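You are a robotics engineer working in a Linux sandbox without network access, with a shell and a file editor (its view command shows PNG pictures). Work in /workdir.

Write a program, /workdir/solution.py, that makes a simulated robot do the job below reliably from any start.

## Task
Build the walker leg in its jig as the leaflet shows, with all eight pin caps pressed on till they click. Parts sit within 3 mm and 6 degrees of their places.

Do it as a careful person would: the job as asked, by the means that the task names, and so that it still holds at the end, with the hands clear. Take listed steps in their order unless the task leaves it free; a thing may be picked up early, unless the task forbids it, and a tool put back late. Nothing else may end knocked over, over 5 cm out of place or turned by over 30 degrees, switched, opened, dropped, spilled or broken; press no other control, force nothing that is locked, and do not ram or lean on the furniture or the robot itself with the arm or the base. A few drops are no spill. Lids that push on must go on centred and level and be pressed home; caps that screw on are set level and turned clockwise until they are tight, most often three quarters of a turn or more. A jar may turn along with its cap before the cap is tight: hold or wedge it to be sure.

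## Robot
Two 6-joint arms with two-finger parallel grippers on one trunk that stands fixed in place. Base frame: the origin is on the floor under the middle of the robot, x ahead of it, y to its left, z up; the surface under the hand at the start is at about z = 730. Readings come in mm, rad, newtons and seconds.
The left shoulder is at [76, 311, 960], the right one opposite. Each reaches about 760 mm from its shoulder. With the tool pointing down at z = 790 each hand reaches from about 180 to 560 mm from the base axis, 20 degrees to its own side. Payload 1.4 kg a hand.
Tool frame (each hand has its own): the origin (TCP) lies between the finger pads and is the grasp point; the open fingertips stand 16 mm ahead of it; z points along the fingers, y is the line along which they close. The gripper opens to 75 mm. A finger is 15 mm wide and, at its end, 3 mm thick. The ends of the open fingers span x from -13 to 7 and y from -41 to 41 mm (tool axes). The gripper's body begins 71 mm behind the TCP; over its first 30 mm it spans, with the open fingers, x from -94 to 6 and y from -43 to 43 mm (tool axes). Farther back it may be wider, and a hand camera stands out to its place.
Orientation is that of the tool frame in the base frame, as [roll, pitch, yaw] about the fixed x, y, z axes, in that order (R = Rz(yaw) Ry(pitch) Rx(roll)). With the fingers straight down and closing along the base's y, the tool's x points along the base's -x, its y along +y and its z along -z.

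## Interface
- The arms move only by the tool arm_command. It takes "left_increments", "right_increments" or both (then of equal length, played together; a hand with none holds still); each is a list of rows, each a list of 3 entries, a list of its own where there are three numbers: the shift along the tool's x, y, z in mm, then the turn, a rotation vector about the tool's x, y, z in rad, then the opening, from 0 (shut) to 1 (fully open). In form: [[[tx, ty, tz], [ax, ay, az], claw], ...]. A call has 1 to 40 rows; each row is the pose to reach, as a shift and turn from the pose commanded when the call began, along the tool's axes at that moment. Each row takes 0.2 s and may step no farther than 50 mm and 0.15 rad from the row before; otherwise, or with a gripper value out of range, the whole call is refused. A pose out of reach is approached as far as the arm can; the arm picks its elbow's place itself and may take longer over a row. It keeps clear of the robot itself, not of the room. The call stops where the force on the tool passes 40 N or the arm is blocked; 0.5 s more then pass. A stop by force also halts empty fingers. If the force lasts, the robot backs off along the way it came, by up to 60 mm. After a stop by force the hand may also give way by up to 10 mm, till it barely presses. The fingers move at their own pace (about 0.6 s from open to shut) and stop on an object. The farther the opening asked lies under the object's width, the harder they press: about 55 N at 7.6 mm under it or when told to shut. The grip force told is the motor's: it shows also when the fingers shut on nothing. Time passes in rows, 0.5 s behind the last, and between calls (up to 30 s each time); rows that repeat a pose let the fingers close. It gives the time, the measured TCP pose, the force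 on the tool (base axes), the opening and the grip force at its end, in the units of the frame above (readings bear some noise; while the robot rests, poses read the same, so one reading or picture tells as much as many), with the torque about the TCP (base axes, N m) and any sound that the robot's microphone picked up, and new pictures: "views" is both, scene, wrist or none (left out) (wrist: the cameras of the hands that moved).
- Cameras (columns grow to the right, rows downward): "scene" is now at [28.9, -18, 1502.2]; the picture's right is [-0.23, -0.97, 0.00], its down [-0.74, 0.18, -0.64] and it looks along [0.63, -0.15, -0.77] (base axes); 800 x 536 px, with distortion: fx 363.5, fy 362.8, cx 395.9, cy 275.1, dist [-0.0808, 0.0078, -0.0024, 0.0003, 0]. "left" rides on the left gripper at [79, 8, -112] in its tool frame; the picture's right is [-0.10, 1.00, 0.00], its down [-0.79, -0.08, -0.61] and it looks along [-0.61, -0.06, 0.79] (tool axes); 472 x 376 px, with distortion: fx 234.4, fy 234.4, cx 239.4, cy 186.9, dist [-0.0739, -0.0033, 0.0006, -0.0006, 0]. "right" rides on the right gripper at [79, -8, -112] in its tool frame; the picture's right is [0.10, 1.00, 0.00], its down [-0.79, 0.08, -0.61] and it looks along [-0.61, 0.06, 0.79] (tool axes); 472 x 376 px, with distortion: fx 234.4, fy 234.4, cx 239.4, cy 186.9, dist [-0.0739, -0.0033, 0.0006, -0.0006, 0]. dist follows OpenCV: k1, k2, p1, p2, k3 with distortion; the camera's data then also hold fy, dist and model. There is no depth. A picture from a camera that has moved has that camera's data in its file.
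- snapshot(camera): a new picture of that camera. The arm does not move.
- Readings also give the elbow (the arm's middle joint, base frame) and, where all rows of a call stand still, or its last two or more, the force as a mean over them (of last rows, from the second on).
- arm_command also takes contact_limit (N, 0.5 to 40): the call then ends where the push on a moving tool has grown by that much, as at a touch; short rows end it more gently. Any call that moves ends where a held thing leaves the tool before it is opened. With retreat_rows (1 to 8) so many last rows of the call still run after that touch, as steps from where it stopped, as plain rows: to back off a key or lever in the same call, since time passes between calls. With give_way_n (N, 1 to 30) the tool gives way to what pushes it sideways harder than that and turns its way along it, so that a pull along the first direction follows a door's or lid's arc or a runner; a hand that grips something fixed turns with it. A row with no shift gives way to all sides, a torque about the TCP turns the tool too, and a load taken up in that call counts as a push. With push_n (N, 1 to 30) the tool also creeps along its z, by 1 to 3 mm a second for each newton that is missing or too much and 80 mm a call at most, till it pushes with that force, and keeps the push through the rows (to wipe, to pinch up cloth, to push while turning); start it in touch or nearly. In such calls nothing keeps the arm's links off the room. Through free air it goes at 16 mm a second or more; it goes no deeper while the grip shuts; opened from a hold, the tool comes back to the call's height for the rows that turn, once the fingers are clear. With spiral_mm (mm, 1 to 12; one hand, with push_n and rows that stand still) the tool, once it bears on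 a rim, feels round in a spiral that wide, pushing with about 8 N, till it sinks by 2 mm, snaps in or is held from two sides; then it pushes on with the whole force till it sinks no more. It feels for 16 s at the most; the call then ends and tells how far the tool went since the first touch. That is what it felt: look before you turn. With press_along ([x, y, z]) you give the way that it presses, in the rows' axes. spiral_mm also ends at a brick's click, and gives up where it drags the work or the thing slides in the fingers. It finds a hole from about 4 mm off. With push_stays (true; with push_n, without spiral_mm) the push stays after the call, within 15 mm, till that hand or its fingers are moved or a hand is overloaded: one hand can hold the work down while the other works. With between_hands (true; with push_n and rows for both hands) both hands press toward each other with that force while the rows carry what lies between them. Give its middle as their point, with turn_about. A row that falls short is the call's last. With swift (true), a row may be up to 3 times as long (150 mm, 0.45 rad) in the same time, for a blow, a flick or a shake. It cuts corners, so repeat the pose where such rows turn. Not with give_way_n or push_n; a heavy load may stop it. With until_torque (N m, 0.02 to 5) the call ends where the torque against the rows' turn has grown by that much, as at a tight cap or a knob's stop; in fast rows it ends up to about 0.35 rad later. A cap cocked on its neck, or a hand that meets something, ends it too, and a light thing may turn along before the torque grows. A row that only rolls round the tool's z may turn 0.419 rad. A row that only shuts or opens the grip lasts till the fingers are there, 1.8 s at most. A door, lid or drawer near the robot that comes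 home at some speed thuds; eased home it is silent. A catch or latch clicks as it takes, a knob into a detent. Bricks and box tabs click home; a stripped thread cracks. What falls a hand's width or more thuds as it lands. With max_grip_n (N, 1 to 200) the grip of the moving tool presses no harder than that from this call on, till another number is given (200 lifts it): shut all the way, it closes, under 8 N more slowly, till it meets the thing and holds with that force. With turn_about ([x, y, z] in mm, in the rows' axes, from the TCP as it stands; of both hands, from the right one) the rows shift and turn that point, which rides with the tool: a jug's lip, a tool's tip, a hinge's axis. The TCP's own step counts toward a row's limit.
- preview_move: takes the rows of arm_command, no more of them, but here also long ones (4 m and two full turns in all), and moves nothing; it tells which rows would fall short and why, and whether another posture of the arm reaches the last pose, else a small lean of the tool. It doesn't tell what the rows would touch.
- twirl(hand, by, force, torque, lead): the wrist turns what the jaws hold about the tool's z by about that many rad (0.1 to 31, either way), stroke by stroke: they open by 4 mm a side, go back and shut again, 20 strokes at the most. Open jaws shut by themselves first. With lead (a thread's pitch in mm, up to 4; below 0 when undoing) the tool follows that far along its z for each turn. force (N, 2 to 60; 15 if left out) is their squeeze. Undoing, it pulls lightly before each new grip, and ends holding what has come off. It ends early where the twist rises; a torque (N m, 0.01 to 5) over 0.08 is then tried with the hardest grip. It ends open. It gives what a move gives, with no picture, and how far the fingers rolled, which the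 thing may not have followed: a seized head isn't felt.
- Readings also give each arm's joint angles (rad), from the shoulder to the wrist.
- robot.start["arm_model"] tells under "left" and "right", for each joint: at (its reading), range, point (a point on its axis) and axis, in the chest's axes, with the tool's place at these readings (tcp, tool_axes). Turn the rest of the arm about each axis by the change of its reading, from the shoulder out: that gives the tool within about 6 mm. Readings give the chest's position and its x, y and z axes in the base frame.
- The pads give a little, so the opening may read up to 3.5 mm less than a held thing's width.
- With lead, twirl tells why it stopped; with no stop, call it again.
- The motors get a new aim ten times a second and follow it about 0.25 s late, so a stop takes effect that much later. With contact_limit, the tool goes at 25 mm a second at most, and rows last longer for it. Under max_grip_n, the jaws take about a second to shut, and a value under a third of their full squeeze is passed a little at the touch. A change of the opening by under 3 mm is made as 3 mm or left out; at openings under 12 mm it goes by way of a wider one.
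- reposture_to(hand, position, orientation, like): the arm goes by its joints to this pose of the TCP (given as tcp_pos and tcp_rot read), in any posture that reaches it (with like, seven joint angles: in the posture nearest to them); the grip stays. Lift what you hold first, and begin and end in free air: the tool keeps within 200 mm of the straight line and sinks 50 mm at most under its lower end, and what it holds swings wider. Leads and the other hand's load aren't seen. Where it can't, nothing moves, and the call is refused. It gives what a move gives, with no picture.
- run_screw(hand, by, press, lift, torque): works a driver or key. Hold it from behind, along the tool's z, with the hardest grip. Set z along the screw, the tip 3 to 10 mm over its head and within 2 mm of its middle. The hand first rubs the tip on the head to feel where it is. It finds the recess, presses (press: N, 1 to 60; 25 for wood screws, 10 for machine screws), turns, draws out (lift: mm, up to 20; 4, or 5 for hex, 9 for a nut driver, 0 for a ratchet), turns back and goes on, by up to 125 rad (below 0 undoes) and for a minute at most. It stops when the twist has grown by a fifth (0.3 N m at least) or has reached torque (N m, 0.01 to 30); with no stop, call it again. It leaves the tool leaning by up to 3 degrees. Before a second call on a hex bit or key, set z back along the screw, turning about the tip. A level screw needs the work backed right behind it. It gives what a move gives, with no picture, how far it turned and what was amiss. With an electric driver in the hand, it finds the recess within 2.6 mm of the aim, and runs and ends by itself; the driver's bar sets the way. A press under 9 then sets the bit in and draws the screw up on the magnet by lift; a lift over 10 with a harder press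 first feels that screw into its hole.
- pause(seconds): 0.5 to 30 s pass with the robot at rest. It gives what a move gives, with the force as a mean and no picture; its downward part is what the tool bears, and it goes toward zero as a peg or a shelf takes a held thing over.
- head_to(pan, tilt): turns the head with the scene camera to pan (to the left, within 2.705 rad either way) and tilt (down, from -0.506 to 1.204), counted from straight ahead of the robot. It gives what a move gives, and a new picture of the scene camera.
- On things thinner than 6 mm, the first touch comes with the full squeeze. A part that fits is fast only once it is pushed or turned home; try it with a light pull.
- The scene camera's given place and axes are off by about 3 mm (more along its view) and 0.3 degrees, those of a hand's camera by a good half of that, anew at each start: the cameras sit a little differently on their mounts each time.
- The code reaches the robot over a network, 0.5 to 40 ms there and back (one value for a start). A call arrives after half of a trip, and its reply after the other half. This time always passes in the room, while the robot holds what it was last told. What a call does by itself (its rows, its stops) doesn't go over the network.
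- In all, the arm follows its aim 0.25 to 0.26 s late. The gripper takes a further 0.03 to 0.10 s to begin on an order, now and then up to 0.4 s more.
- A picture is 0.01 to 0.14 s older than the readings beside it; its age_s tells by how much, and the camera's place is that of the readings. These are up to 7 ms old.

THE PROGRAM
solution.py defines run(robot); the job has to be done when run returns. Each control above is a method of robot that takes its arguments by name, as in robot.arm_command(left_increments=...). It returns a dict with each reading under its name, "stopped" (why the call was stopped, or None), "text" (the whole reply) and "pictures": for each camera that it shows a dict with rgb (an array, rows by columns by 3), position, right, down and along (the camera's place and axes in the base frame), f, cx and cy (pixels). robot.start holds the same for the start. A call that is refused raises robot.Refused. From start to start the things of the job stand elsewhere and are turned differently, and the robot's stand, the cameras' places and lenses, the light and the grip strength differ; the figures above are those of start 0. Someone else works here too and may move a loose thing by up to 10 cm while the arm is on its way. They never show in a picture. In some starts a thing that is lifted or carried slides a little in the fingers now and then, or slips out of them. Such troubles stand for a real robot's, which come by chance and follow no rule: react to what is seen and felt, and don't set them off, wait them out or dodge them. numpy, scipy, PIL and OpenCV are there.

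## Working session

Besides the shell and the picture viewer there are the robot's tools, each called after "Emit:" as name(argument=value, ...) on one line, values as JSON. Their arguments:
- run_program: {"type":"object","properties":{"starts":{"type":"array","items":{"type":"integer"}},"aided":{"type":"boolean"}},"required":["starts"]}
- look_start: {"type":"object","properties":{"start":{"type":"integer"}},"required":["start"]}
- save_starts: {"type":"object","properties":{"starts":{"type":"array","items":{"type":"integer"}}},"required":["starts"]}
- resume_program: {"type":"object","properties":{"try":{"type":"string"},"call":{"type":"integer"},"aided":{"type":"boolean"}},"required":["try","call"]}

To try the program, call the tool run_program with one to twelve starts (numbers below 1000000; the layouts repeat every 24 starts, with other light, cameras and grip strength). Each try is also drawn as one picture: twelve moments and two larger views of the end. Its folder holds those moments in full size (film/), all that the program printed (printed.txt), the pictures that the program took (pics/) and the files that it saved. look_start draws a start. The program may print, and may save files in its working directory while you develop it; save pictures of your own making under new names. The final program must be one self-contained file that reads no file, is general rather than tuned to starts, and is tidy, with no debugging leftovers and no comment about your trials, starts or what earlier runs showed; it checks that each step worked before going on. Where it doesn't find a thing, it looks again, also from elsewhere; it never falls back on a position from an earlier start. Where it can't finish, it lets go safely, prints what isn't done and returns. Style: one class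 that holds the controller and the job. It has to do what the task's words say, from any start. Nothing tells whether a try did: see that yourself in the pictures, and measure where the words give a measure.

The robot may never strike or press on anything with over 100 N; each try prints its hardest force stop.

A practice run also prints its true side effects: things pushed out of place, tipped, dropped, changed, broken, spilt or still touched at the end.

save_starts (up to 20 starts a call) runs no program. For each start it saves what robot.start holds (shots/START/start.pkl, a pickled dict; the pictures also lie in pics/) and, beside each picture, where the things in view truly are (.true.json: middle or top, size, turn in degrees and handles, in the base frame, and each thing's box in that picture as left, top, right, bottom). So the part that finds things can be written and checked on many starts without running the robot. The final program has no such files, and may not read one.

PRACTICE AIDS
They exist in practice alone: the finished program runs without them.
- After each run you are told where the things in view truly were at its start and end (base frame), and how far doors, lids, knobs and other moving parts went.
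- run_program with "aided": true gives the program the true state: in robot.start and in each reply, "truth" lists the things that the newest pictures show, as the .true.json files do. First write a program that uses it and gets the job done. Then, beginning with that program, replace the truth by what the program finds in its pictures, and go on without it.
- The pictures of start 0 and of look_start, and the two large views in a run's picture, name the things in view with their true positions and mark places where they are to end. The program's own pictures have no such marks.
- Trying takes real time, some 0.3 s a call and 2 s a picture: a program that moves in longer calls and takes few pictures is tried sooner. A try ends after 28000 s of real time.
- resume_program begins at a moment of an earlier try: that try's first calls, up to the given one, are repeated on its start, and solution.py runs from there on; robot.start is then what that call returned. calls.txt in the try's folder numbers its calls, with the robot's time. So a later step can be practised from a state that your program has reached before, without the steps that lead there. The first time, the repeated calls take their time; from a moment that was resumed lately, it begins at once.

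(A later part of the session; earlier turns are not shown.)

Emit:
run_program(starts=[967,972,974,975,976,977,978,979,980,981,982,983])

```text
start 967: the program ran to its end; ended at 893 s after 519 calls; force stops 0; side effects: none; picture: runs/029_start967/film.png
truly, at the start (base frame, mm): leg jig middle [392.0, -42.0, 751.0], turned -90.0 degrees; hip block middle [564.0, 325.0, 755.0], turned 31.0 degrees; knee block middle [424.0, 320.0, 756.0], turned 40.0 degrees; foot block middle [545.0, 52.0, 758.0], turned -56.0 degrees; foot sole middle [255.0, -67.0, 738.0], turned 87.0 degrees; thigh link middle [361.0, 193.0, 746.0], turned -172.0 degrees; thigh link middle [273.0, 55.0, 746.0], turned -144.0 degrees; shin link middle [256.0, 258.0, 740.0], turned -102.0 degrees; shin link middle [517.0, -309.0, 746.0], turned -80.0 degrees; pin cap middle [532.0, -115.0, 748.0], turned -48.0 degrees; pin cap middle [403.0, -380.0, 748.0], turned 34.0 degrees; pin cap middle [548.0, -187.0, 748.0], turned -117.0 degrees; pin cap middle [281.0, -312.0, 748.0], turned 87.0 degrees; pin cap middle [454.0, -281.0, 748.0], turned 77.0 degrees; pin cap middle [342.0, -354.0, 748.0], turned 17.0 degrees; pin cap middle [600.0, -132.0, 736.0], turned -11.0 degrees
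truly, at the end (base frame, mm): leg jig middle [392.0, -42.0, 751.0], turned -90.0 degrees; hip block middle [381.0, 61.0, 771.0], turned -90.0 degrees; knee block middle [407.0, -38.0, 771.0], turned 90.0 degrees; foot block middle [393.0, -148.0, 771.0], turned -90.0 degrees; foot sole middle [394.0, -169.0, 763.0], turned -90.0 degrees; thigh link middle [411.0, 12.0, 775.0], turned 110.0 degrees; thigh link middle [378.0, 12.0, 775.0], turned 110.0 degrees; shin link middle [411.0, -96.0, 775.0], turned -107.0 degrees; shin link middle [377.0, -96.0, 775.0], turned -107.0 degrees; pin cap middle [398.0, -139.0, 785.0], turned 106.0 degrees; pin cap middle [390.0, -23.0, 785.0], turned -58.0 degrees; pin cap middle [424.0, -53.0, 785.0], turned -102.0 degrees; pin cap middle [364.0, 47.0, 785.0], turned -17.0 degrees; pin cap middle [424.0, -23.0, 785.0], turned 48.0 degrees; pin cap middle [398.0, 47.0, 785.0], turned -45.0 degrees; pin cap middle [390.0, -53.0, 785.0], turned 154.0 degrees
Setback: the arm did not get there.
Setback: the cap did not go in.
Setback: the cap did not go in.
Setback: the cap did not go in.
The leg is built and all eight caps clicked.

start 972: the program ran to its end; ended at 891 s after 531 calls; force stops 0; side effects: none; picture: runs/029_start972/film.png
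truly, at the start (base frame, mm): leg jig middle [442.0, 8.0, 751.0], turned -90.0 degrees; hip block middle [452.0, 240.0, 758.0], turned 140.0 degrees; knee block middle [615.0, 300.0, 758.0], turned 23.0 degrees; foot block middle [619.0, 112.0, 758.0], turned -70.0 degrees; foot sole middle [578.0, -51.0, 750.0], turned 97.0 degrees; thigh link middle [387.0, 338.0, 746.0], turned 131.0 degrees; thigh link middle [336.0, 76.0, 746.0], turned 128.0 degrees; shin link middle [303.0, 319.0, 737.0], turned -86.0 degrees; shin link middle [538.0, -327.0, 746.0], turned 79.0 degrees; pin cap middle [537.0, -139.0, 748.0], turned 26.0 degrees; pin cap middle [488.0, -287.0, 748.0], turned -74.0 degrees; pin cap middle [472.0, -348.0, 736.0], turned -80.0 degrees; pin cap middle [324.0, -43.0, 748.0], turned 178.0 degrees; pin cap middle [344.0, -335.0, 748.0], turned -111.0 degrees; pin cap middle [585.0, -308.0, 748.0], turned -128.0 degrees; pin cap middle [472.0, -251.0, 748.0], turned 53.0 degrees
truly, at the end (base frame, mm): leg jig middle [442.0, 8.0, 751.0], turned -90.0 degrees; hip block middle [430.0, 110.0, 771.0], turned -90.0 degrees; knee block middle [457.0, 12.0, 771.0], turned -89.0 degrees; foot block middle [443.0, -98.0, 771.0], turned -89.0 degrees; foot sole middle [444.0, -118.0, 763.0], turned -90.0 degrees; thigh link middle [426.0, 62.0, 775.0], turned 110.0 degrees; thigh link middle [460.0, 62.0, 775.0], turned 110.0 degrees; shin link middle [461.0, -46.0, 775.0], turned -107.0 degrees; shin link middle [427.0, -46.0, 775.0], turned -107.0 degrees; pin cap middle [474.0, 27.0, 785.0], turned -92.0 degrees; pin cap middle [414.0, -89.0, 785.0], turned -41.0 degrees; pin cap middle [440.0, -3.0, 785.0], turned -19.0 degrees; pin cap middle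 [413.0, 97.0, 785.0], turned -147.0 degrees; pin cap middle [440.0, 27.0, 785.0], turned 37.0 degrees; pin cap middle [447.0, 97.0, 785.0], turned -79.0 degrees; pin cap middle [448.0, -89.0, 785.0], turned 83.0 degrees
Setback: the hip did not go in.
Setback: the shin did not go in.
Setback: the cap did not go in.
The leg is built and all eight caps clicked.

start 974: the program ran to its end; ended at 540 s after 274 calls; force stops 0; side effects: none; picture: runs/029_start974/film.png
truly, at the start (base frame, mm): leg jig middle [349.0, -21.0, 751.0], turned 89.0 degrees; hip block middle [395.0, 277.0, 758.0], turned 123.0 degrees; knee block middle [474.0, -45.0, 758.0], turned -155.0 degrees; foot block middle [479.0, 60.0, 758.0], turned -9.0 degrees; foot sole middle [549.0, -337.0, 750.0], turned -13.0 degrees; thigh link middle [445.0, 205.0, 746.0], turned 0.0 degrees; thigh link middle [548.0, 325.0, 741.0], turned 154.0 degrees; shin link middle [273.0, 220.0, 746.0], turned -112.0 degrees; shin link middle [604.0, -46.0, 734.0], turned 96.0 degrees; pin cap middle [492.0, -333.0, 748.0], turned -3.0 degrees; pin cap middle [441.0, -237.0, 748.0], turned 46.0 degrees; pin cap middle [600.0, -176.0, 736.0], turned -168.0 degrees; pin cap middle [532.0, -255.0, 748.0], turned -178.0 degrees; pin cap middle [603.0, -241.0, 736.0], turned -172.0 degrees; pin cap middle [417.0, -205.0, 748.0], turned 110.0 degrees; pin cap middle [425.0, -282.0, 748.0], turned 35.0 degrees
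truly, at the end (base frame, mm): leg jig middle [349.0, -21.0, 751.0], turned 89.0 degrees; hip block middle [358.0, -124.0, 771.0], turned 89.0 degrees; knee block middle [334.0, -25.0, 771.0], turned 89.0 degrees; foot block middle [349.0, 85.0, 771.0], turned 88.0 degrees; foot sole middle [349.0, 105.0, 763.0], turned 89.0 degrees; thigh link middle [328.0, -75.0, 775.0], turned -71.0 degrees; thigh link middle [362.0, -76.0, 775.0], turned 109.0 degrees; shin link middle [365.0, 32.0, 775.0], turned 72.0 degrees; shin link middle [597.0, -83.0, 734.0], turned 90.0 degrees; pin cap middle [492.0, -333.0, 748.0], turned -3.0 degrees; pin cap middle [441.0, -237.0, 748.0], turned 46.0 degrees; pin cap middle [600.0, -176.0, 736.0], turned -168.0 degrees; pin cap middle [532.0, -255.0, 748.0], turned -178.0 degrees; pin cap middle [603.0, -241.0, 736.0], turned -172.0 degrees; pin cap middle [417.0, -205.0, 748.0], turned 110.0 degrees; pin cap middle [425.0, -282.0, 748.0], turned 35.0 degrees
Setback: there is no way to take the shin.
Setback: there is no way to take the shin.
Setback: there is no way to take the shin.
Setback: there is no way to take the shin.
Setback: there is no way to take the shin.
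Setback: there is no way to take the shin.
Setback: there is no way to take the shin.
Setback: there is no way to take the shin.
Setback: there is no way to take the shin.
Setback: there is no way to take the shin.
Setback: there is no way to take the shin.
Setback: there is no way to take the shin.
Setback: there is no way to take the shin.
Setback: there is no way to take the shin.
Setback: there is no way to take the shin.
Setback: there is no way to take the shin.
Setback: there is no way to take the shin.
Setback: there is no way to take the shin.
Setback: there is no way to take the shin.
Setback: there is no way to take the shin.
Not done: shin, cap, cap, cap, cap, cap, cap, cap, cap.

start 975: the program ran to its end; ended at 829 s after 489 calls; force stops 0; side effects: none; picture: runs/029_start975/film.png
truly, at the start (base frame, mm): leg jig middle [331.0, -13.0, 751.0], turned 91.0 degrees; hip block middle [328.0, 319.0, 756.0], turned 137.0 degrees; knee block middle [511.0, 173.0, 758.0], turned 70.0 degrees; foot block middle [484.0, 69.0, 758.0], turned -86.0 degrees; foot sole middle [534.0, -238.0, 750.0], turned -91.0 degrees; thigh link middle [463.0, 303.0, 746.0], turned 3.0 degrees; thigh link middle [323.0, 190.0, 746.0], turned -126.0 degrees; shin link middle [223.0, 157.0, 746.0], turned 122.0 degrees; shin link middle [432.0, -87.0, 746.0], turned 102.0 degrees; pin cap middle [509.0, -134.0, 748.0], turned 137.0 degrees; pin cap middle [386.0, -262.0, 748.0], turned -130.0 degrees; pin cap middle [400.0, -378.0, 748.0], turned -80.0 degrees; pin cap middle [233.0, -301.0, 748.0], turned -24.0 degrees; pin cap middle [229.0, -59.0, 748.0], turned -114.0 degrees; pin cap middle [262.0, -211.0, 748.0], turned -56.0 degrees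; pin cap middle [365.0, -327.0, 748.0], turned -112.0 degrees
truly, at the end (base frame, mm): leg jig middle [331.0, -13.0, 751.0], turned 91.0 degrees; hip block middle [343.0, -116.0, 771.0], turned 91.0 degrees; knee block middle [316.0, -17.0, 771.0], turned 91.0 degrees; foot block middle [328.0, 93.0, 771.0], turned 90.0 degrees; foot sole middle [327.0, 113.0, 763.0], turned 91.0 degrees; thigh link middle [312.0, -67.0, 775.0], turned -69.0 degrees; thigh link middle [346.0, -67.0, 775.0], turned 111.0 degrees; shin link middle [311.0, 41.0, 775.0], turned 74.0 degrees; shin link middle [345.0, 41.0, 775.0], turned 74.0 degrees; pin cap middle [326.0, -102.0, 785.0], turned -26.0 degrees; pin cap middle [360.0, -102.0, 785.0], turned -38.0 degrees; pin cap middle [299.0, -32.0, 785.0], turned -23.0 degrees; pin cap middle [298.0, -2.0, 785.0], turned -140.0 degrees; pin cap middle [357.0, 85.0, 785.0], turned -99.0 degrees; pin cap middle [332.0, -2.0, 785.0], turned -54.0 degrees; pin cap middle [333.0, -32.0, 785.0], turned -67.0 degrees
Setback: the sole did not go in.
Setback: the sole did not go in.
The leg is built and all eight caps clicked.

start 976: the program ran to its end; ended at 951 s after 522 calls; force stops 0; side effects: none; picture: runs/029_start976/film.png
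truly, at the start (base frame, mm): leg jig middle [392.0, 8.0, 751.0], turned -90.0 degrees; hip block middle [524.0, 265.0, 758.0], turned -117.0 degrees; knee block middle [537.0, 382.0, 753.0], turned 131.0 degrees; foot block middle [523.0, 71.0, 758.0], turned -55.0 degrees; foot sole middle [510.0, -97.0, 750.0], turned -122.0 degrees; thigh link middle [257.0, 122.0, 734.0], turned -98.0 degrees; thigh link middle [342.0, 236.0, 746.0], turned 43.0 degrees; shin link middle [349.0, 361.0, 746.0], turned 125.0 degrees; shin link middle [493.0, -208.0, 746.0], turned -63.0 degrees; pin cap middle [299.0, -3.0, 748.0], turned -128.0 degrees; pin cap middle [320.0, -338.0, 748.0], turned -49.0 degrees; pin cap middle [300.0, -74.0, 748.0], turned 168.0 degrees; pin cap middle [261.0, -31.0, 736.0], turned 16.0 degrees; pin cap middle [300.0, -176.0, 748.0], turned 58.0 degrees; pin cap middle [410.0, -358.0, 736.0], turned 43.0 degrees; pin cap middle [463.0, -317.0, 748.0], turned -36.0 degrees
truly, at the end (base frame, mm): leg jig middle [392.0, 8.0, 751.0], turned -90.0 degrees; hip block middle [381.0, 110.0, 771.0], turned -90.0 degrees; knee block middle [408.0, 12.0, 771.0], turned 90.0 degrees; foot block middle [394.0, -98.0, 771.0], turned -90.0 degrees; foot sole middle [394.0, -118.0, 763.0], turned -90.0 degrees; thigh link middle [378.0, 62.0, 775.0], turned -70.0 degrees; thigh link middle [411.0, 62.0, 775.0], turned -69.0 degrees; shin link middle [412.0, -46.0, 775.0], turned -107.0 degrees; shin link middle [378.0, -46.0, 775.0], turned 73.0 degrees; pin cap middle [364.0, 97.0, 785.0], turned -68.0 degrees; pin cap middle [365.0, -89.0, 785.0], turned 117.0 degrees; pin cap middle [390.0, -3.0, 785.0], turned 110.0 degrees; pin cap middle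 [425.0, 27.0, 785.0], turned 20.0 degrees; pin cap middle [398.0, 97.0, 785.0], turned 90.0 degrees; pin cap middle [391.0, 27.0, 785.0], turned -73.0 degrees; pin cap middle [399.0, -89.0, 785.0], turned -166.0 degrees
Setback: the thigh did not go in.
Setback: the fingers met something beside the cap.
Setback: the cap is not where it was.
The leg is built and all eight caps clicked.

start 977: the program ran to its end; ended at 1001 s after 567 calls; force stops 0; side effects: none; picture: runs/029_start977/film.png
truly, at the start (base frame, mm): leg jig middle [442.0, 58.0, 751.0], turned -90.0 degrees; hip block middle [619.0, 428.0, 753.0], turned 87.0 degrees; knee block middle [479.0, 327.0, 758.0], turned -100.0 degrees; foot block middle [584.0, 169.0, 758.0], turned -86.0 degrees; foot sole middle [624.0, 90.0, 750.0], turned -19.0 degrees; thigh link middle [314.0, 42.0, 744.0], turned -55.0 degrees; thigh link middle [358.0, 398.0, 746.0], turned 62.0 degrees; shin link middle [391.0, 244.0, 746.0], turned -17.0 degrees; shin link middle [616.0, -166.0, 746.0], turned -115.0 degrees; pin cap middle [586.0, -268.0, 748.0], turned 151.0 degrees; pin cap middle [655.0, -46.0, 736.0], turned -111.0 degrees; pin cap middle [533.0, -93.0, 748.0], turned -143.0 degrees; pin cap middle [479.0, -133.0, 748.0], turned -66.0 degrees; pin cap middle [555.0, -23.0, 748.0], turned 153.0 degrees; pin cap middle [549.0, 36.0, 748.0], turned -178.0 degrees; pin cap middle [311.0, -205.0, 736.0], turned 52.0 degrees
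truly, at the end (base frame, mm): leg jig middle [442.0, 58.0, 751.0], turned -90.0 degrees; hip block middle [432.0, 160.0, 771.0], turned -90.0 degrees; knee block middle [457.0, 62.0, 771.0], turned 90.0 degrees; foot block middle [444.0, -48.0, 771.0], turned -91.0 degrees; foot sole middle [444.0, -68.0, 763.0], turned -90.0 degrees; thigh link middle [461.0, 112.0, 775.0], turned -70.0 degrees; thigh link middle [428.0, 112.0, 775.0], turned -69.0 degrees; shin link middle [427.0, 4.0, 775.0], turned 73.0 degrees; shin link middle [461.0, 4.0, 775.0], turned -107.0 degrees; pin cap middle [474.0, 47.0, 785.0], turned -130.0 degrees; pin cap middle [415.0, -39.0, 785.0], turned 156.0 degrees; pin cap middle [449.0, -39.0, 785.0], turned 54.0 degrees; pin cap middle [440.0, 77.0, 785.0], turned 84.0 degrees; pin cap middle [440.0, 47.0, 785.0], turned -148.0 degrees; pin cap middle [449.0, 147.0, 785.0], turned -42.0 degrees; pin cap middle [474.0, 77.0, 785.0], turned -133.0 degrees
Setback: the shin did not go in.
Setback: the cap did not go in.
Setback: the cap did not go in.
Setback: the cap did not go in.
Setback: the cap did not go in.
Setback: the cap did not go in.
The leg is built and all eight caps clicked.

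start 978: the program ran to its end; ended at 995 s after 540 calls; force stops 0; side effects: none; picture: runs/029_start978/film.png
truly, at the start (base frame, mm): leg jig middle [442.0, -42.0, 751.0], turned -90.0 degrees; hip block middle [474.0, 320.0, 756.0], turned 156.0 degrees; knee block middle [569.0, 294.0, 758.0], turned 77.0 degrees; foot block middle [614.0, 75.0, 758.0], turned -19.0 degrees; foot sole middle [638.0, -56.0, 750.0], turned 148.0 degrees; thigh link middle [346.0, 25.0, 746.0], turned -101.0 degrees; thigh link middle [341.0, 225.0, 746.0], turned -171.0 degrees; shin link middle [433.0, 203.0, 746.0], turned -85.0 degrees; shin link middle [602.0, -353.0, 746.0], turned -5.0 degrees; pin cap middle [506.0, -300.0, 748.0], turned -36.0 degrees; pin cap middle [335.0, -361.0, 748.0], turned 117.0 degrees; pin cap middle [321.0, -231.0, 748.0], turned 175.0 degrees; pin cap middle [412.0, -361.0, 748.0], turned 151.0 degrees; pin cap middle [359.0, -282.0, 748.0], turned 166.0 degrees; pin cap middle [573.0, -135.0, 748.0], turned 107.0 degrees; pin cap middle [488.0, -229.0, 748.0], turned 62.0 degrees
truly, at the end (base frame, mm): leg jig middle [442.0, -42.0, 751.0], turned -90.0 degrees; hip block middle [432.0, 60.0, 771.0], turned -90.0 degrees; knee block middle [457.0, -38.0, 771.0], turned 89.0 degrees; foot block middle [444.0, -148.0, 771.0], turned -90.0 degrees; foot sole middle [444.0, -168.0, 763.0], turned -90.0 degrees; thigh link middle [462.0, 12.0, 775.0], turned -70.0 degrees; thigh link middle [428.0, 12.0, 775.0], turned 110.0 degrees; shin link middle [427.0, -96.0, 775.0], turned -107.0 degrees; shin link middle [461.0, -96.0, 775.0], turned 73.0 degrees; pin cap middle [441.0, -23.0, 785.0], turned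 -151.0 degrees; pin cap middle [475.0, -23.0, 785.0], turned 14.0 degrees; pin cap middle [440.0, -53.0, 785.0], turned -167.0 degrees; pin cap middle [414.0, 47.0, 785.0], turned 63.0 degrees; pin cap middle [474.0, -53.0, 785.0], turned 49.0 degrees; pin cap middle [448.0, 47.0, 785.0], turned 141.0 degrees; pin cap middle [414.0, -139.0, 785.0], turned -89.0 degrees
Setback: the hip did not go in.
Setback: the knee did not go in.
Setback: the arm did not get there.
Setback: the sole did not go in.
Setback: the cap did not go in.
The leg is built and all eight caps clicked.

start 979: the program ran to its end; ended at 910 s after 488 calls; force stops 0; side effects: none; picture: runs/029_start979/film.png
truly, at the start (base frame, mm): leg jig middle [442.0, -42.0, 751.0], turned -90.0 degrees; hip block middle [616.0, 305.0, 758.0], turned -19.0 degrees; knee block middle [554.0, -38.0, 758.0], turned -117.0 degrees; foot block middle [653.0, 14.0, 753.0], turned -176.0 degrees; foot sole middle [548.0, 74.0, 750.0], turned 25.0 degrees; thigh link middle [333.0, 225.0, 746.0], turned -176.0 degrees; thigh link middle [464.0, 166.0, 746.0], turned 15.0 degrees; shin link middle [413.0, 304.0, 746.0], turned -75.0 degrees; shin link middle [315.0, -177.0, 744.0], turned 107.0 degrees; pin cap middle [340.0, -51.0, 748.0], turned -16.0 degrees; pin cap middle [316.0, -399.0, 736.0], turned -28.0 degrees; pin cap middle [593.0, -221.0, 748.0], turned -32.0 degrees; pin cap middle [600.0, -312.0, 748.0], turned -20.0 degrees; pin cap middle [596.0, -350.0, 748.0], turned 84.0 degrees; pin cap middle [519.0, -243.0, 748.0], turned 91.0 degrees; pin cap middle [331.0, -17.0, 748.0], turned -39.0 degrees
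truly, at the end (base frame, mm): leg jig middle [442.0, -42.0, 751.0], turned -90.0 degrees; hip block middle [431.0, 60.0, 771.0], turned -90.0 degrees; knee block middle [458.0, -38.0, 771.0], turned -90.0 degrees; foot block middle [444.0, -148.0, 771.0], turned -90.0 degrees; foot sole middle [516.0, 8.0, 751.0], turned 14.0 degrees; thigh link middle [461.0, 12.0, 775.0], turned 111.0 degrees; thigh link middle [428.0, 12.0, 775.0], turned -69.0 degrees; shin link middle [462.0, -96.0, 775.0], turned 73.0 degrees; shin link middle [428.0, -96.0, 775.0], turned -107.0 degrees; pin cap middle [449.0, -139.0, 785.0], turned 153.0 degrees; pin cap middle [415.0, -139.0, 785.0], turned -28.0 degrees; pin cap middle [414.0, 47.0, 785.0], turned 62.0 degrees; pin cap middle [475.0, -23.0, 785.0], turned 67.0 degrees; pin cap middle [441.0, -23.0, 785.0], turned -174.0 degrees; pin cap middle [475.0, -53.0, 785.0], turned -39.0 degrees; pin cap middle [448.0, 47.0, 785.0], turned -26.0 degrees
Setback: stopped in row 9 (left hand): the held thing left the tool; the commanded pose is now the measured one.
Setback: the thigh did not go in.
Setback: the cap did not go in.
The leg is built and all eight caps clicked.

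start 980: the program ran to its end; ended at 831 s after 506 calls; force stops 0; side effects: none; picture: runs/029_start980/film.png
truly, at the start (base frame, mm): leg jig middle [492.0, -42.0, 751.0], turned -90.0 degrees; hip block middle [512.0, 178.0, 758.0], turned -17.0 degrees; knee block middle [617.0, 127.0, 758.0], turned -10.0 degrees; foot block middle [713.0, 274.0, 752.0], turned -12.0 degrees; foot sole middle [598.0, -84.0, 750.0], turned 22.0 degrees; thigh link middle [397.0, 225.0, 746.0], turned -28.0 degrees; thigh link middle [529.0, 253.0, 746.0], turned -172.0 degrees; shin link middle [353.0, 110.0, 737.0], turned 84.0 degrees; shin link middle [386.0, -41.0, 746.0], turned 85.0 degrees; pin cap middle [462.0, -386.0, 748.0], turned -179.0 degrees; pin cap middle [472.0, -281.0, 748.0], turned -35.0 degrees; pin cap middle [668.0, -310.0, 748.0], turned -4.0 degrees; pin cap middle [370.0, -406.0, 736.0], turned -29.0 degrees; pin cap middle [626.0, -177.0, 748.0], turned 122.0 degrees; pin cap middle [608.0, -225.0, 748.0], turned 12.0 degrees; pin cap middle [371.0, -192.0, 748.0], turned 125.0 degrees
truly, at the end (base frame, mm): leg jig middle [492.0, -42.0, 751.0], turned -90.0 degrees; hip block middle [482.0, 61.0, 771.0], turned -90.0 degrees; knee block middle [507.0, -38.0, 771.0], turned -90.0 degrees; foot block middle [493.0, -148.0, 771.0], turned -90.0 degrees; foot sole middle [494.0, -168.0, 763.0], turned -90.0 degrees; thigh link middle [511.0, 12.0, 775.0], turned -70.0 degrees; thigh link middle [478.0, 13.0, 775.0], turned 110.0 degrees; shin link middle [477.0, -96.0, 775.0], turned -107.0 degrees; shin link middle [511.0, -96.0, 775.0], turned 73.0 degrees; pin cap middle [490.0, -22.0, 785.0], turned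 62.0 degrees; pin cap middle [498.0, -139.0, 785.0], turned 57.0 degrees; pin cap middle [524.0, -23.0, 785.0], turned -1.0 degrees; pin cap middle [464.0, -139.0, 785.0], turned -64.0 degrees; pin cap middle [499.0, 47.0, 785.0], turned 170.0 degrees; pin cap middle [465.0, 47.0, 785.0], turned 12.0 degrees; pin cap middle [490.0, -52.0, 785.0], turned 50.0 degrees
Setback: the thigh did not go in.
Setback: the cap did not go in.
The leg is built and all eight caps clicked.

start 981: the program ran to its end; ended at 877 s after 413 calls; force stops 0; side effects: none; picture: runs/029_start981/film.png
truly, at the start (base frame, mm): leg jig middle [442.0, 8.0, 751.0], turned -90.0 degrees; hip block middle [605.0, 212.0, 758.0], turned 31.0 degrees; knee block middle [631.0, 344.0, 758.0], turned -68.0 degrees; foot block middle [584.0, 119.0, 758.0], turned -86.0 degrees; foot sole middle [581.0, -132.0, 750.0], turned -152.0 degrees; thigh link middle [417.0, 341.0, 746.0], turned 109.0 degrees; thigh link middle [478.0, 226.0, 746.0], turned -74.0 degrees; shin link middle [308.0, 262.0, 737.0], turned -91.0 degrees; shin link middle [648.0, -76.0, 742.0], turned -101.0 degrees; pin cap middle [542.0, -310.0, 748.0], turned 56.0 degrees; pin cap middle [608.0, -207.0, 748.0], turned -116.0 degrees; pin cap middle [530.0, -75.0, 748.0], turned 48.0 degrees; pin cap middle [444.0, -360.0, 736.0], turned -95.0 degrees; pin cap middle [559.0, -274.0, 748.0], turned 41.0 degrees; pin cap middle [525.0, -17.0, 748.0], turned 141.0 degrees; pin cap middle [578.0, -317.0, 748.0], turned 66.0 degrees
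truly, at the end (base frame, mm): leg jig middle [442.0, 8.0, 751.0], turned -90.0 degrees; hip block middle [431.0, 111.0, 771.0], turned -90.0 degrees; knee block middle [457.0, 12.0, 771.0], turned -90.0 degrees; foot block middle [443.0, -98.0, 771.0], turned -89.0 degrees; foot sole middle [444.0, -118.0, 763.0], turned -89.0 degrees; thigh link middle [461.0, 62.0, 775.0], turned 110.0 degrees; thigh link middle [427.0, 62.0, 775.0], turned -70.0 degrees; shin link middle [427.0, -46.0, 775.0], turned -107.0 degrees; shin link middle [647.0, -82.0, 734.0], turned -90.0 degrees; pin cap middle [542.0, -310.0, 748.0], turned 56.0 degrees; pin cap middle [608.0, -207.0, 748.0], turned -116.0 degrees; pin cap middle [530.0, -75.0, 748.0], turned 48.0 degrees; pin cap middle [444.0, -360.0, 736.0], turned -95.0 degrees; pin cap middle [559.0, -274.0, 748.0], turned 41.0 degrees; pin cap middle [525.0, -17.0, 748.0], turned 141.0 degrees; pin cap middle [578.0, -317.0, 748.0], turned 66.0 degrees
Setback: there is no way to take the shin.
Setback: there is no way to take the shin.
Setback: there is no way to take the shin.
Setback: there is no way to take the shin.
Setback: there is no way to take the shin.
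Setback: there is no way to take the shin.
Setback: there is no way to take the shin.
Setback: there is no way to take the shin.
Setback: there is no way to take the shin.
Setback: there is no way to take the shin.
Setback: there is no way to take the shin.
Setback: there is no way to take the shin.
Setback: there is no way to take the shin.
Setback: there is no way to take the shin.
Setback: there is no way to take the shin.
Setback: there is no way to take the shin.
Setback: there is no way to take the shin.
Setback: there is no way to take the shin.
Setback: there is no way to take the shin.
Setback: there is no way to take the shin.
Setback: there is no way to take the shin.
Setback: there is no way to take the shin.
Setback: there is no way to take the shin.
Not done: shin, cap, cap, cap, cap, cap, cap, cap, cap.

start 982: the program ran to its end; ended at 981 s after 534 calls; force stops 0; side effects: none; picture: runs/029_start982/film.png
truly, at the start (base frame, mm): leg jig middle [256.0, -134.0, 751.0], turned 93.0 degrees; hip block middle [500.0, 227.0, 754.0], turned -152.0 degrees; knee block middle [516.0, 60.0, 758.0], turned -62.0 degrees; foot block middle [487.0, -100.0, 758.0], turned 52.0 degrees; foot sole middle [483.0, -340.0, 750.0], turned 5.0 degrees; thigh link middle [279.0, 73.0, 746.0], turned -17.0 degrees; thigh link middle [377.0, -123.0, 746.0], turned 102.0 degrees; shin link middle [407.0, 89.0, 746.0], turned 67.0 degrees; shin link middle [426.0, -465.0, 746.0], turned 174.0 degrees; pin cap middle [354.0, -510.0, 736.0], turned 158.0 degrees; pin cap middle [525.0, -360.0, 748.0], turned -26.0 degrees; pin cap middle [478.0, -223.0, 748.0], turned 59.0 degrees; pin cap middle [576.0, -206.0, 737.0], turned -116.0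 degrees; pin cap middle [517.0, -325.0, 748.0], turned 0.0 degrees; pin cap middle [392.0, -365.0, 748.0], turned -121.0 degrees; pin cap middle [486.0, -268.0, 748.0], turned 164.0 degrees
truly, at the end (base frame, mm): leg jig middle [256.0, -134.0, 751.0], turned 93.0 degrees; hip block middle [272.0, -235.0, 771.0], turned 93.0 degrees; knee block middle [240.0, -139.0, 771.0], turned 93.0 degrees; foot block middle [248.0, -28.0, 771.0], turned 93.0 degrees; foot sole middle [247.0, -8.0, 763.0], turned 93.0 degrees; thigh link middle [239.0, -188.0, 775.0], turned -66.0 degrees; thigh link middle [273.0, -187.0, 775.0], turned 114.0 degrees; shin link middle [233.0, -81.0, 775.0], turned -104.0 degrees; shin link middle [267.0, -79.0, 775.0], turned -104.0 degrees; pin cap middle [288.0, -221.0, 785.0], turned 13.0 degrees; pin cap middle [278.0, -35.0, 785.0], turned 177.0 degrees; pin cap middle [244.0, -37.0, 785.0], turned 152.0 degrees; pin cap middle [223.0, -125.0, 785.0], turned -66.0 degrees; pin cap middle [257.0, -123.0, 785.0], turned -128.0 degrees; pin cap middle [254.0, -222.0, 785.0], turned 156.0 degrees; pin cap middle [258.0, -153.0, 785.0], turned 81.0 degrees
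Setback: the cap is not in the fingers as it should be.
The leg is built and all eight caps clicked.

start 983: the program ran to its end; ended at 880 s after 499 calls; force stops 0; side effects: none; picture: runs/029_start983/film.png
truly, at the start (base frame, mm): leg jig middle [392.0, 8.0, 751.0], turned -90.0 degrees; hip block middle [468.0, 206.0, 758.0], turned 104.0 degrees; knee block middle [599.0, 343.0, 756.0], turned 67.0 degrees; foot block middle [441.0, 303.0, 758.0], turned 180.0 degrees; foot sole middle [272.0, -37.0, 750.0], turned 139.0 degrees; thigh link middle [303.0, 198.0, 746.0], turned 161.0 degrees; thigh link middle [594.0, 4.0, 744.0], turned 112.0 degrees; shin link middle [297.0, 261.0, 746.0], turned 174.0 degrees; shin link middle [549.0, -127.0, 746.0], turned -5.0 degrees; pin cap middle [279.0, -289.0, 748.0], turned 112.0 degrees; pin cap middle [514.0, 43.0, 748.0], turned 177.0 degrees; pin cap middle [578.0, -230.0, 748.0], turned -102.0 degrees; pin cap middle [369.0, -327.0, 748.0], turned -17.0 degrees; pin cap middle [413.0, -251.0, 748.0], turned 58.0 degrees; pin cap middle [463.0, -180.0, 748.0], turned -36.0 degrees; pin cap middle [274.0, -257.0, 748.0], turned -132.0 degrees
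truly, at the end (base frame, mm): leg jig middle [392.0, 8.0, 751.0], turned -90.0 degrees; hip block middle [381.0, 110.0, 771.0], turned -90.0 degrees; knee block middle [407.0, 12.0, 771.0], turned 90.0 degrees; foot block middle [393.0, -98.0, 771.0], turned -90.0 degrees; foot sole middle [394.0, -118.0, 763.0], turned -90.0 degrees; thigh link middle [378.0, 62.0, 775.0], turned 110.0 degrees; thigh link middle [411.0, 62.0, 775.0], turned 110.0 degrees; shin link middle [411.0, -46.0, 775.0], turned -107.0 degrees; shin link middle [377.0, -46.0, 775.0], turned 73.0 degrees; pin cap middle [424.0, -3.0, 785.0], turned -154.0 degrees; pin cap middle [398.0, 97.0, 785.0], turned 87.0 degrees; pin cap middle [364.0, -89.0, 785.0], turned 143.0 degrees; pin cap middle [390.0, -3.0, 785.0], turned -179.0 degrees; pin cap middle [390.0, 27.0, 785.0], turned -61.0 degrees; pin cap middle [424.0, 27.0, 785.0], turned -8.0 degrees; pin cap middle [398.0, -89.0, 785.0], turned -56.0 degrees
Setback: the sole did not go in.
Setback: the shin did not go in.
The leg is built and all eight caps clicked.
```

```bash
cd /workdir && ls && ls runs | tail -15 && wc -l src/* && cat build.sh strip.sh
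```

```text
build.sh
crop.py
dev
final_v1.py
mont.py
pics
runs
shots
show_truth.py
solution.py
src
src_old_ctx3
src_old_ctx4
src_old_ctx6
src_old_ctx7
src_old_ctx8
start0
strip.sh
tab.py
028_start58
028_start59
028_start61
029_start967
029_start972
029_start974
029_start975
029_start976
029_start977
029_start978
029_start979
029_start980
029_start981
029_start982
029_start983
   234 src/10_geo.py
    99 src/20_shapes.py
   203 src/30_vision.py
   215 src/40_plan.py
   300 src/45_survey.py
    40 src/55_entry.py
   175 src/60_arms.py
   335 src/70_seeing.py
   179 src/80_planning.py
   370 src/90_steps.py
  2150 total
#!/bin/bash
cd /workdir; cat src/[0-9]*.py "$@" > solution.py; python3 -c "import ast;ast.parse(open('solution.py').read())"
#!/bin/bash
cd /workdir; cat src/[0-9]*.py | grep -v 'self\.log(\|# DEBUG' > solution.py; python3 -c "import ast;ast.parse(open('solution.py').read())"
```

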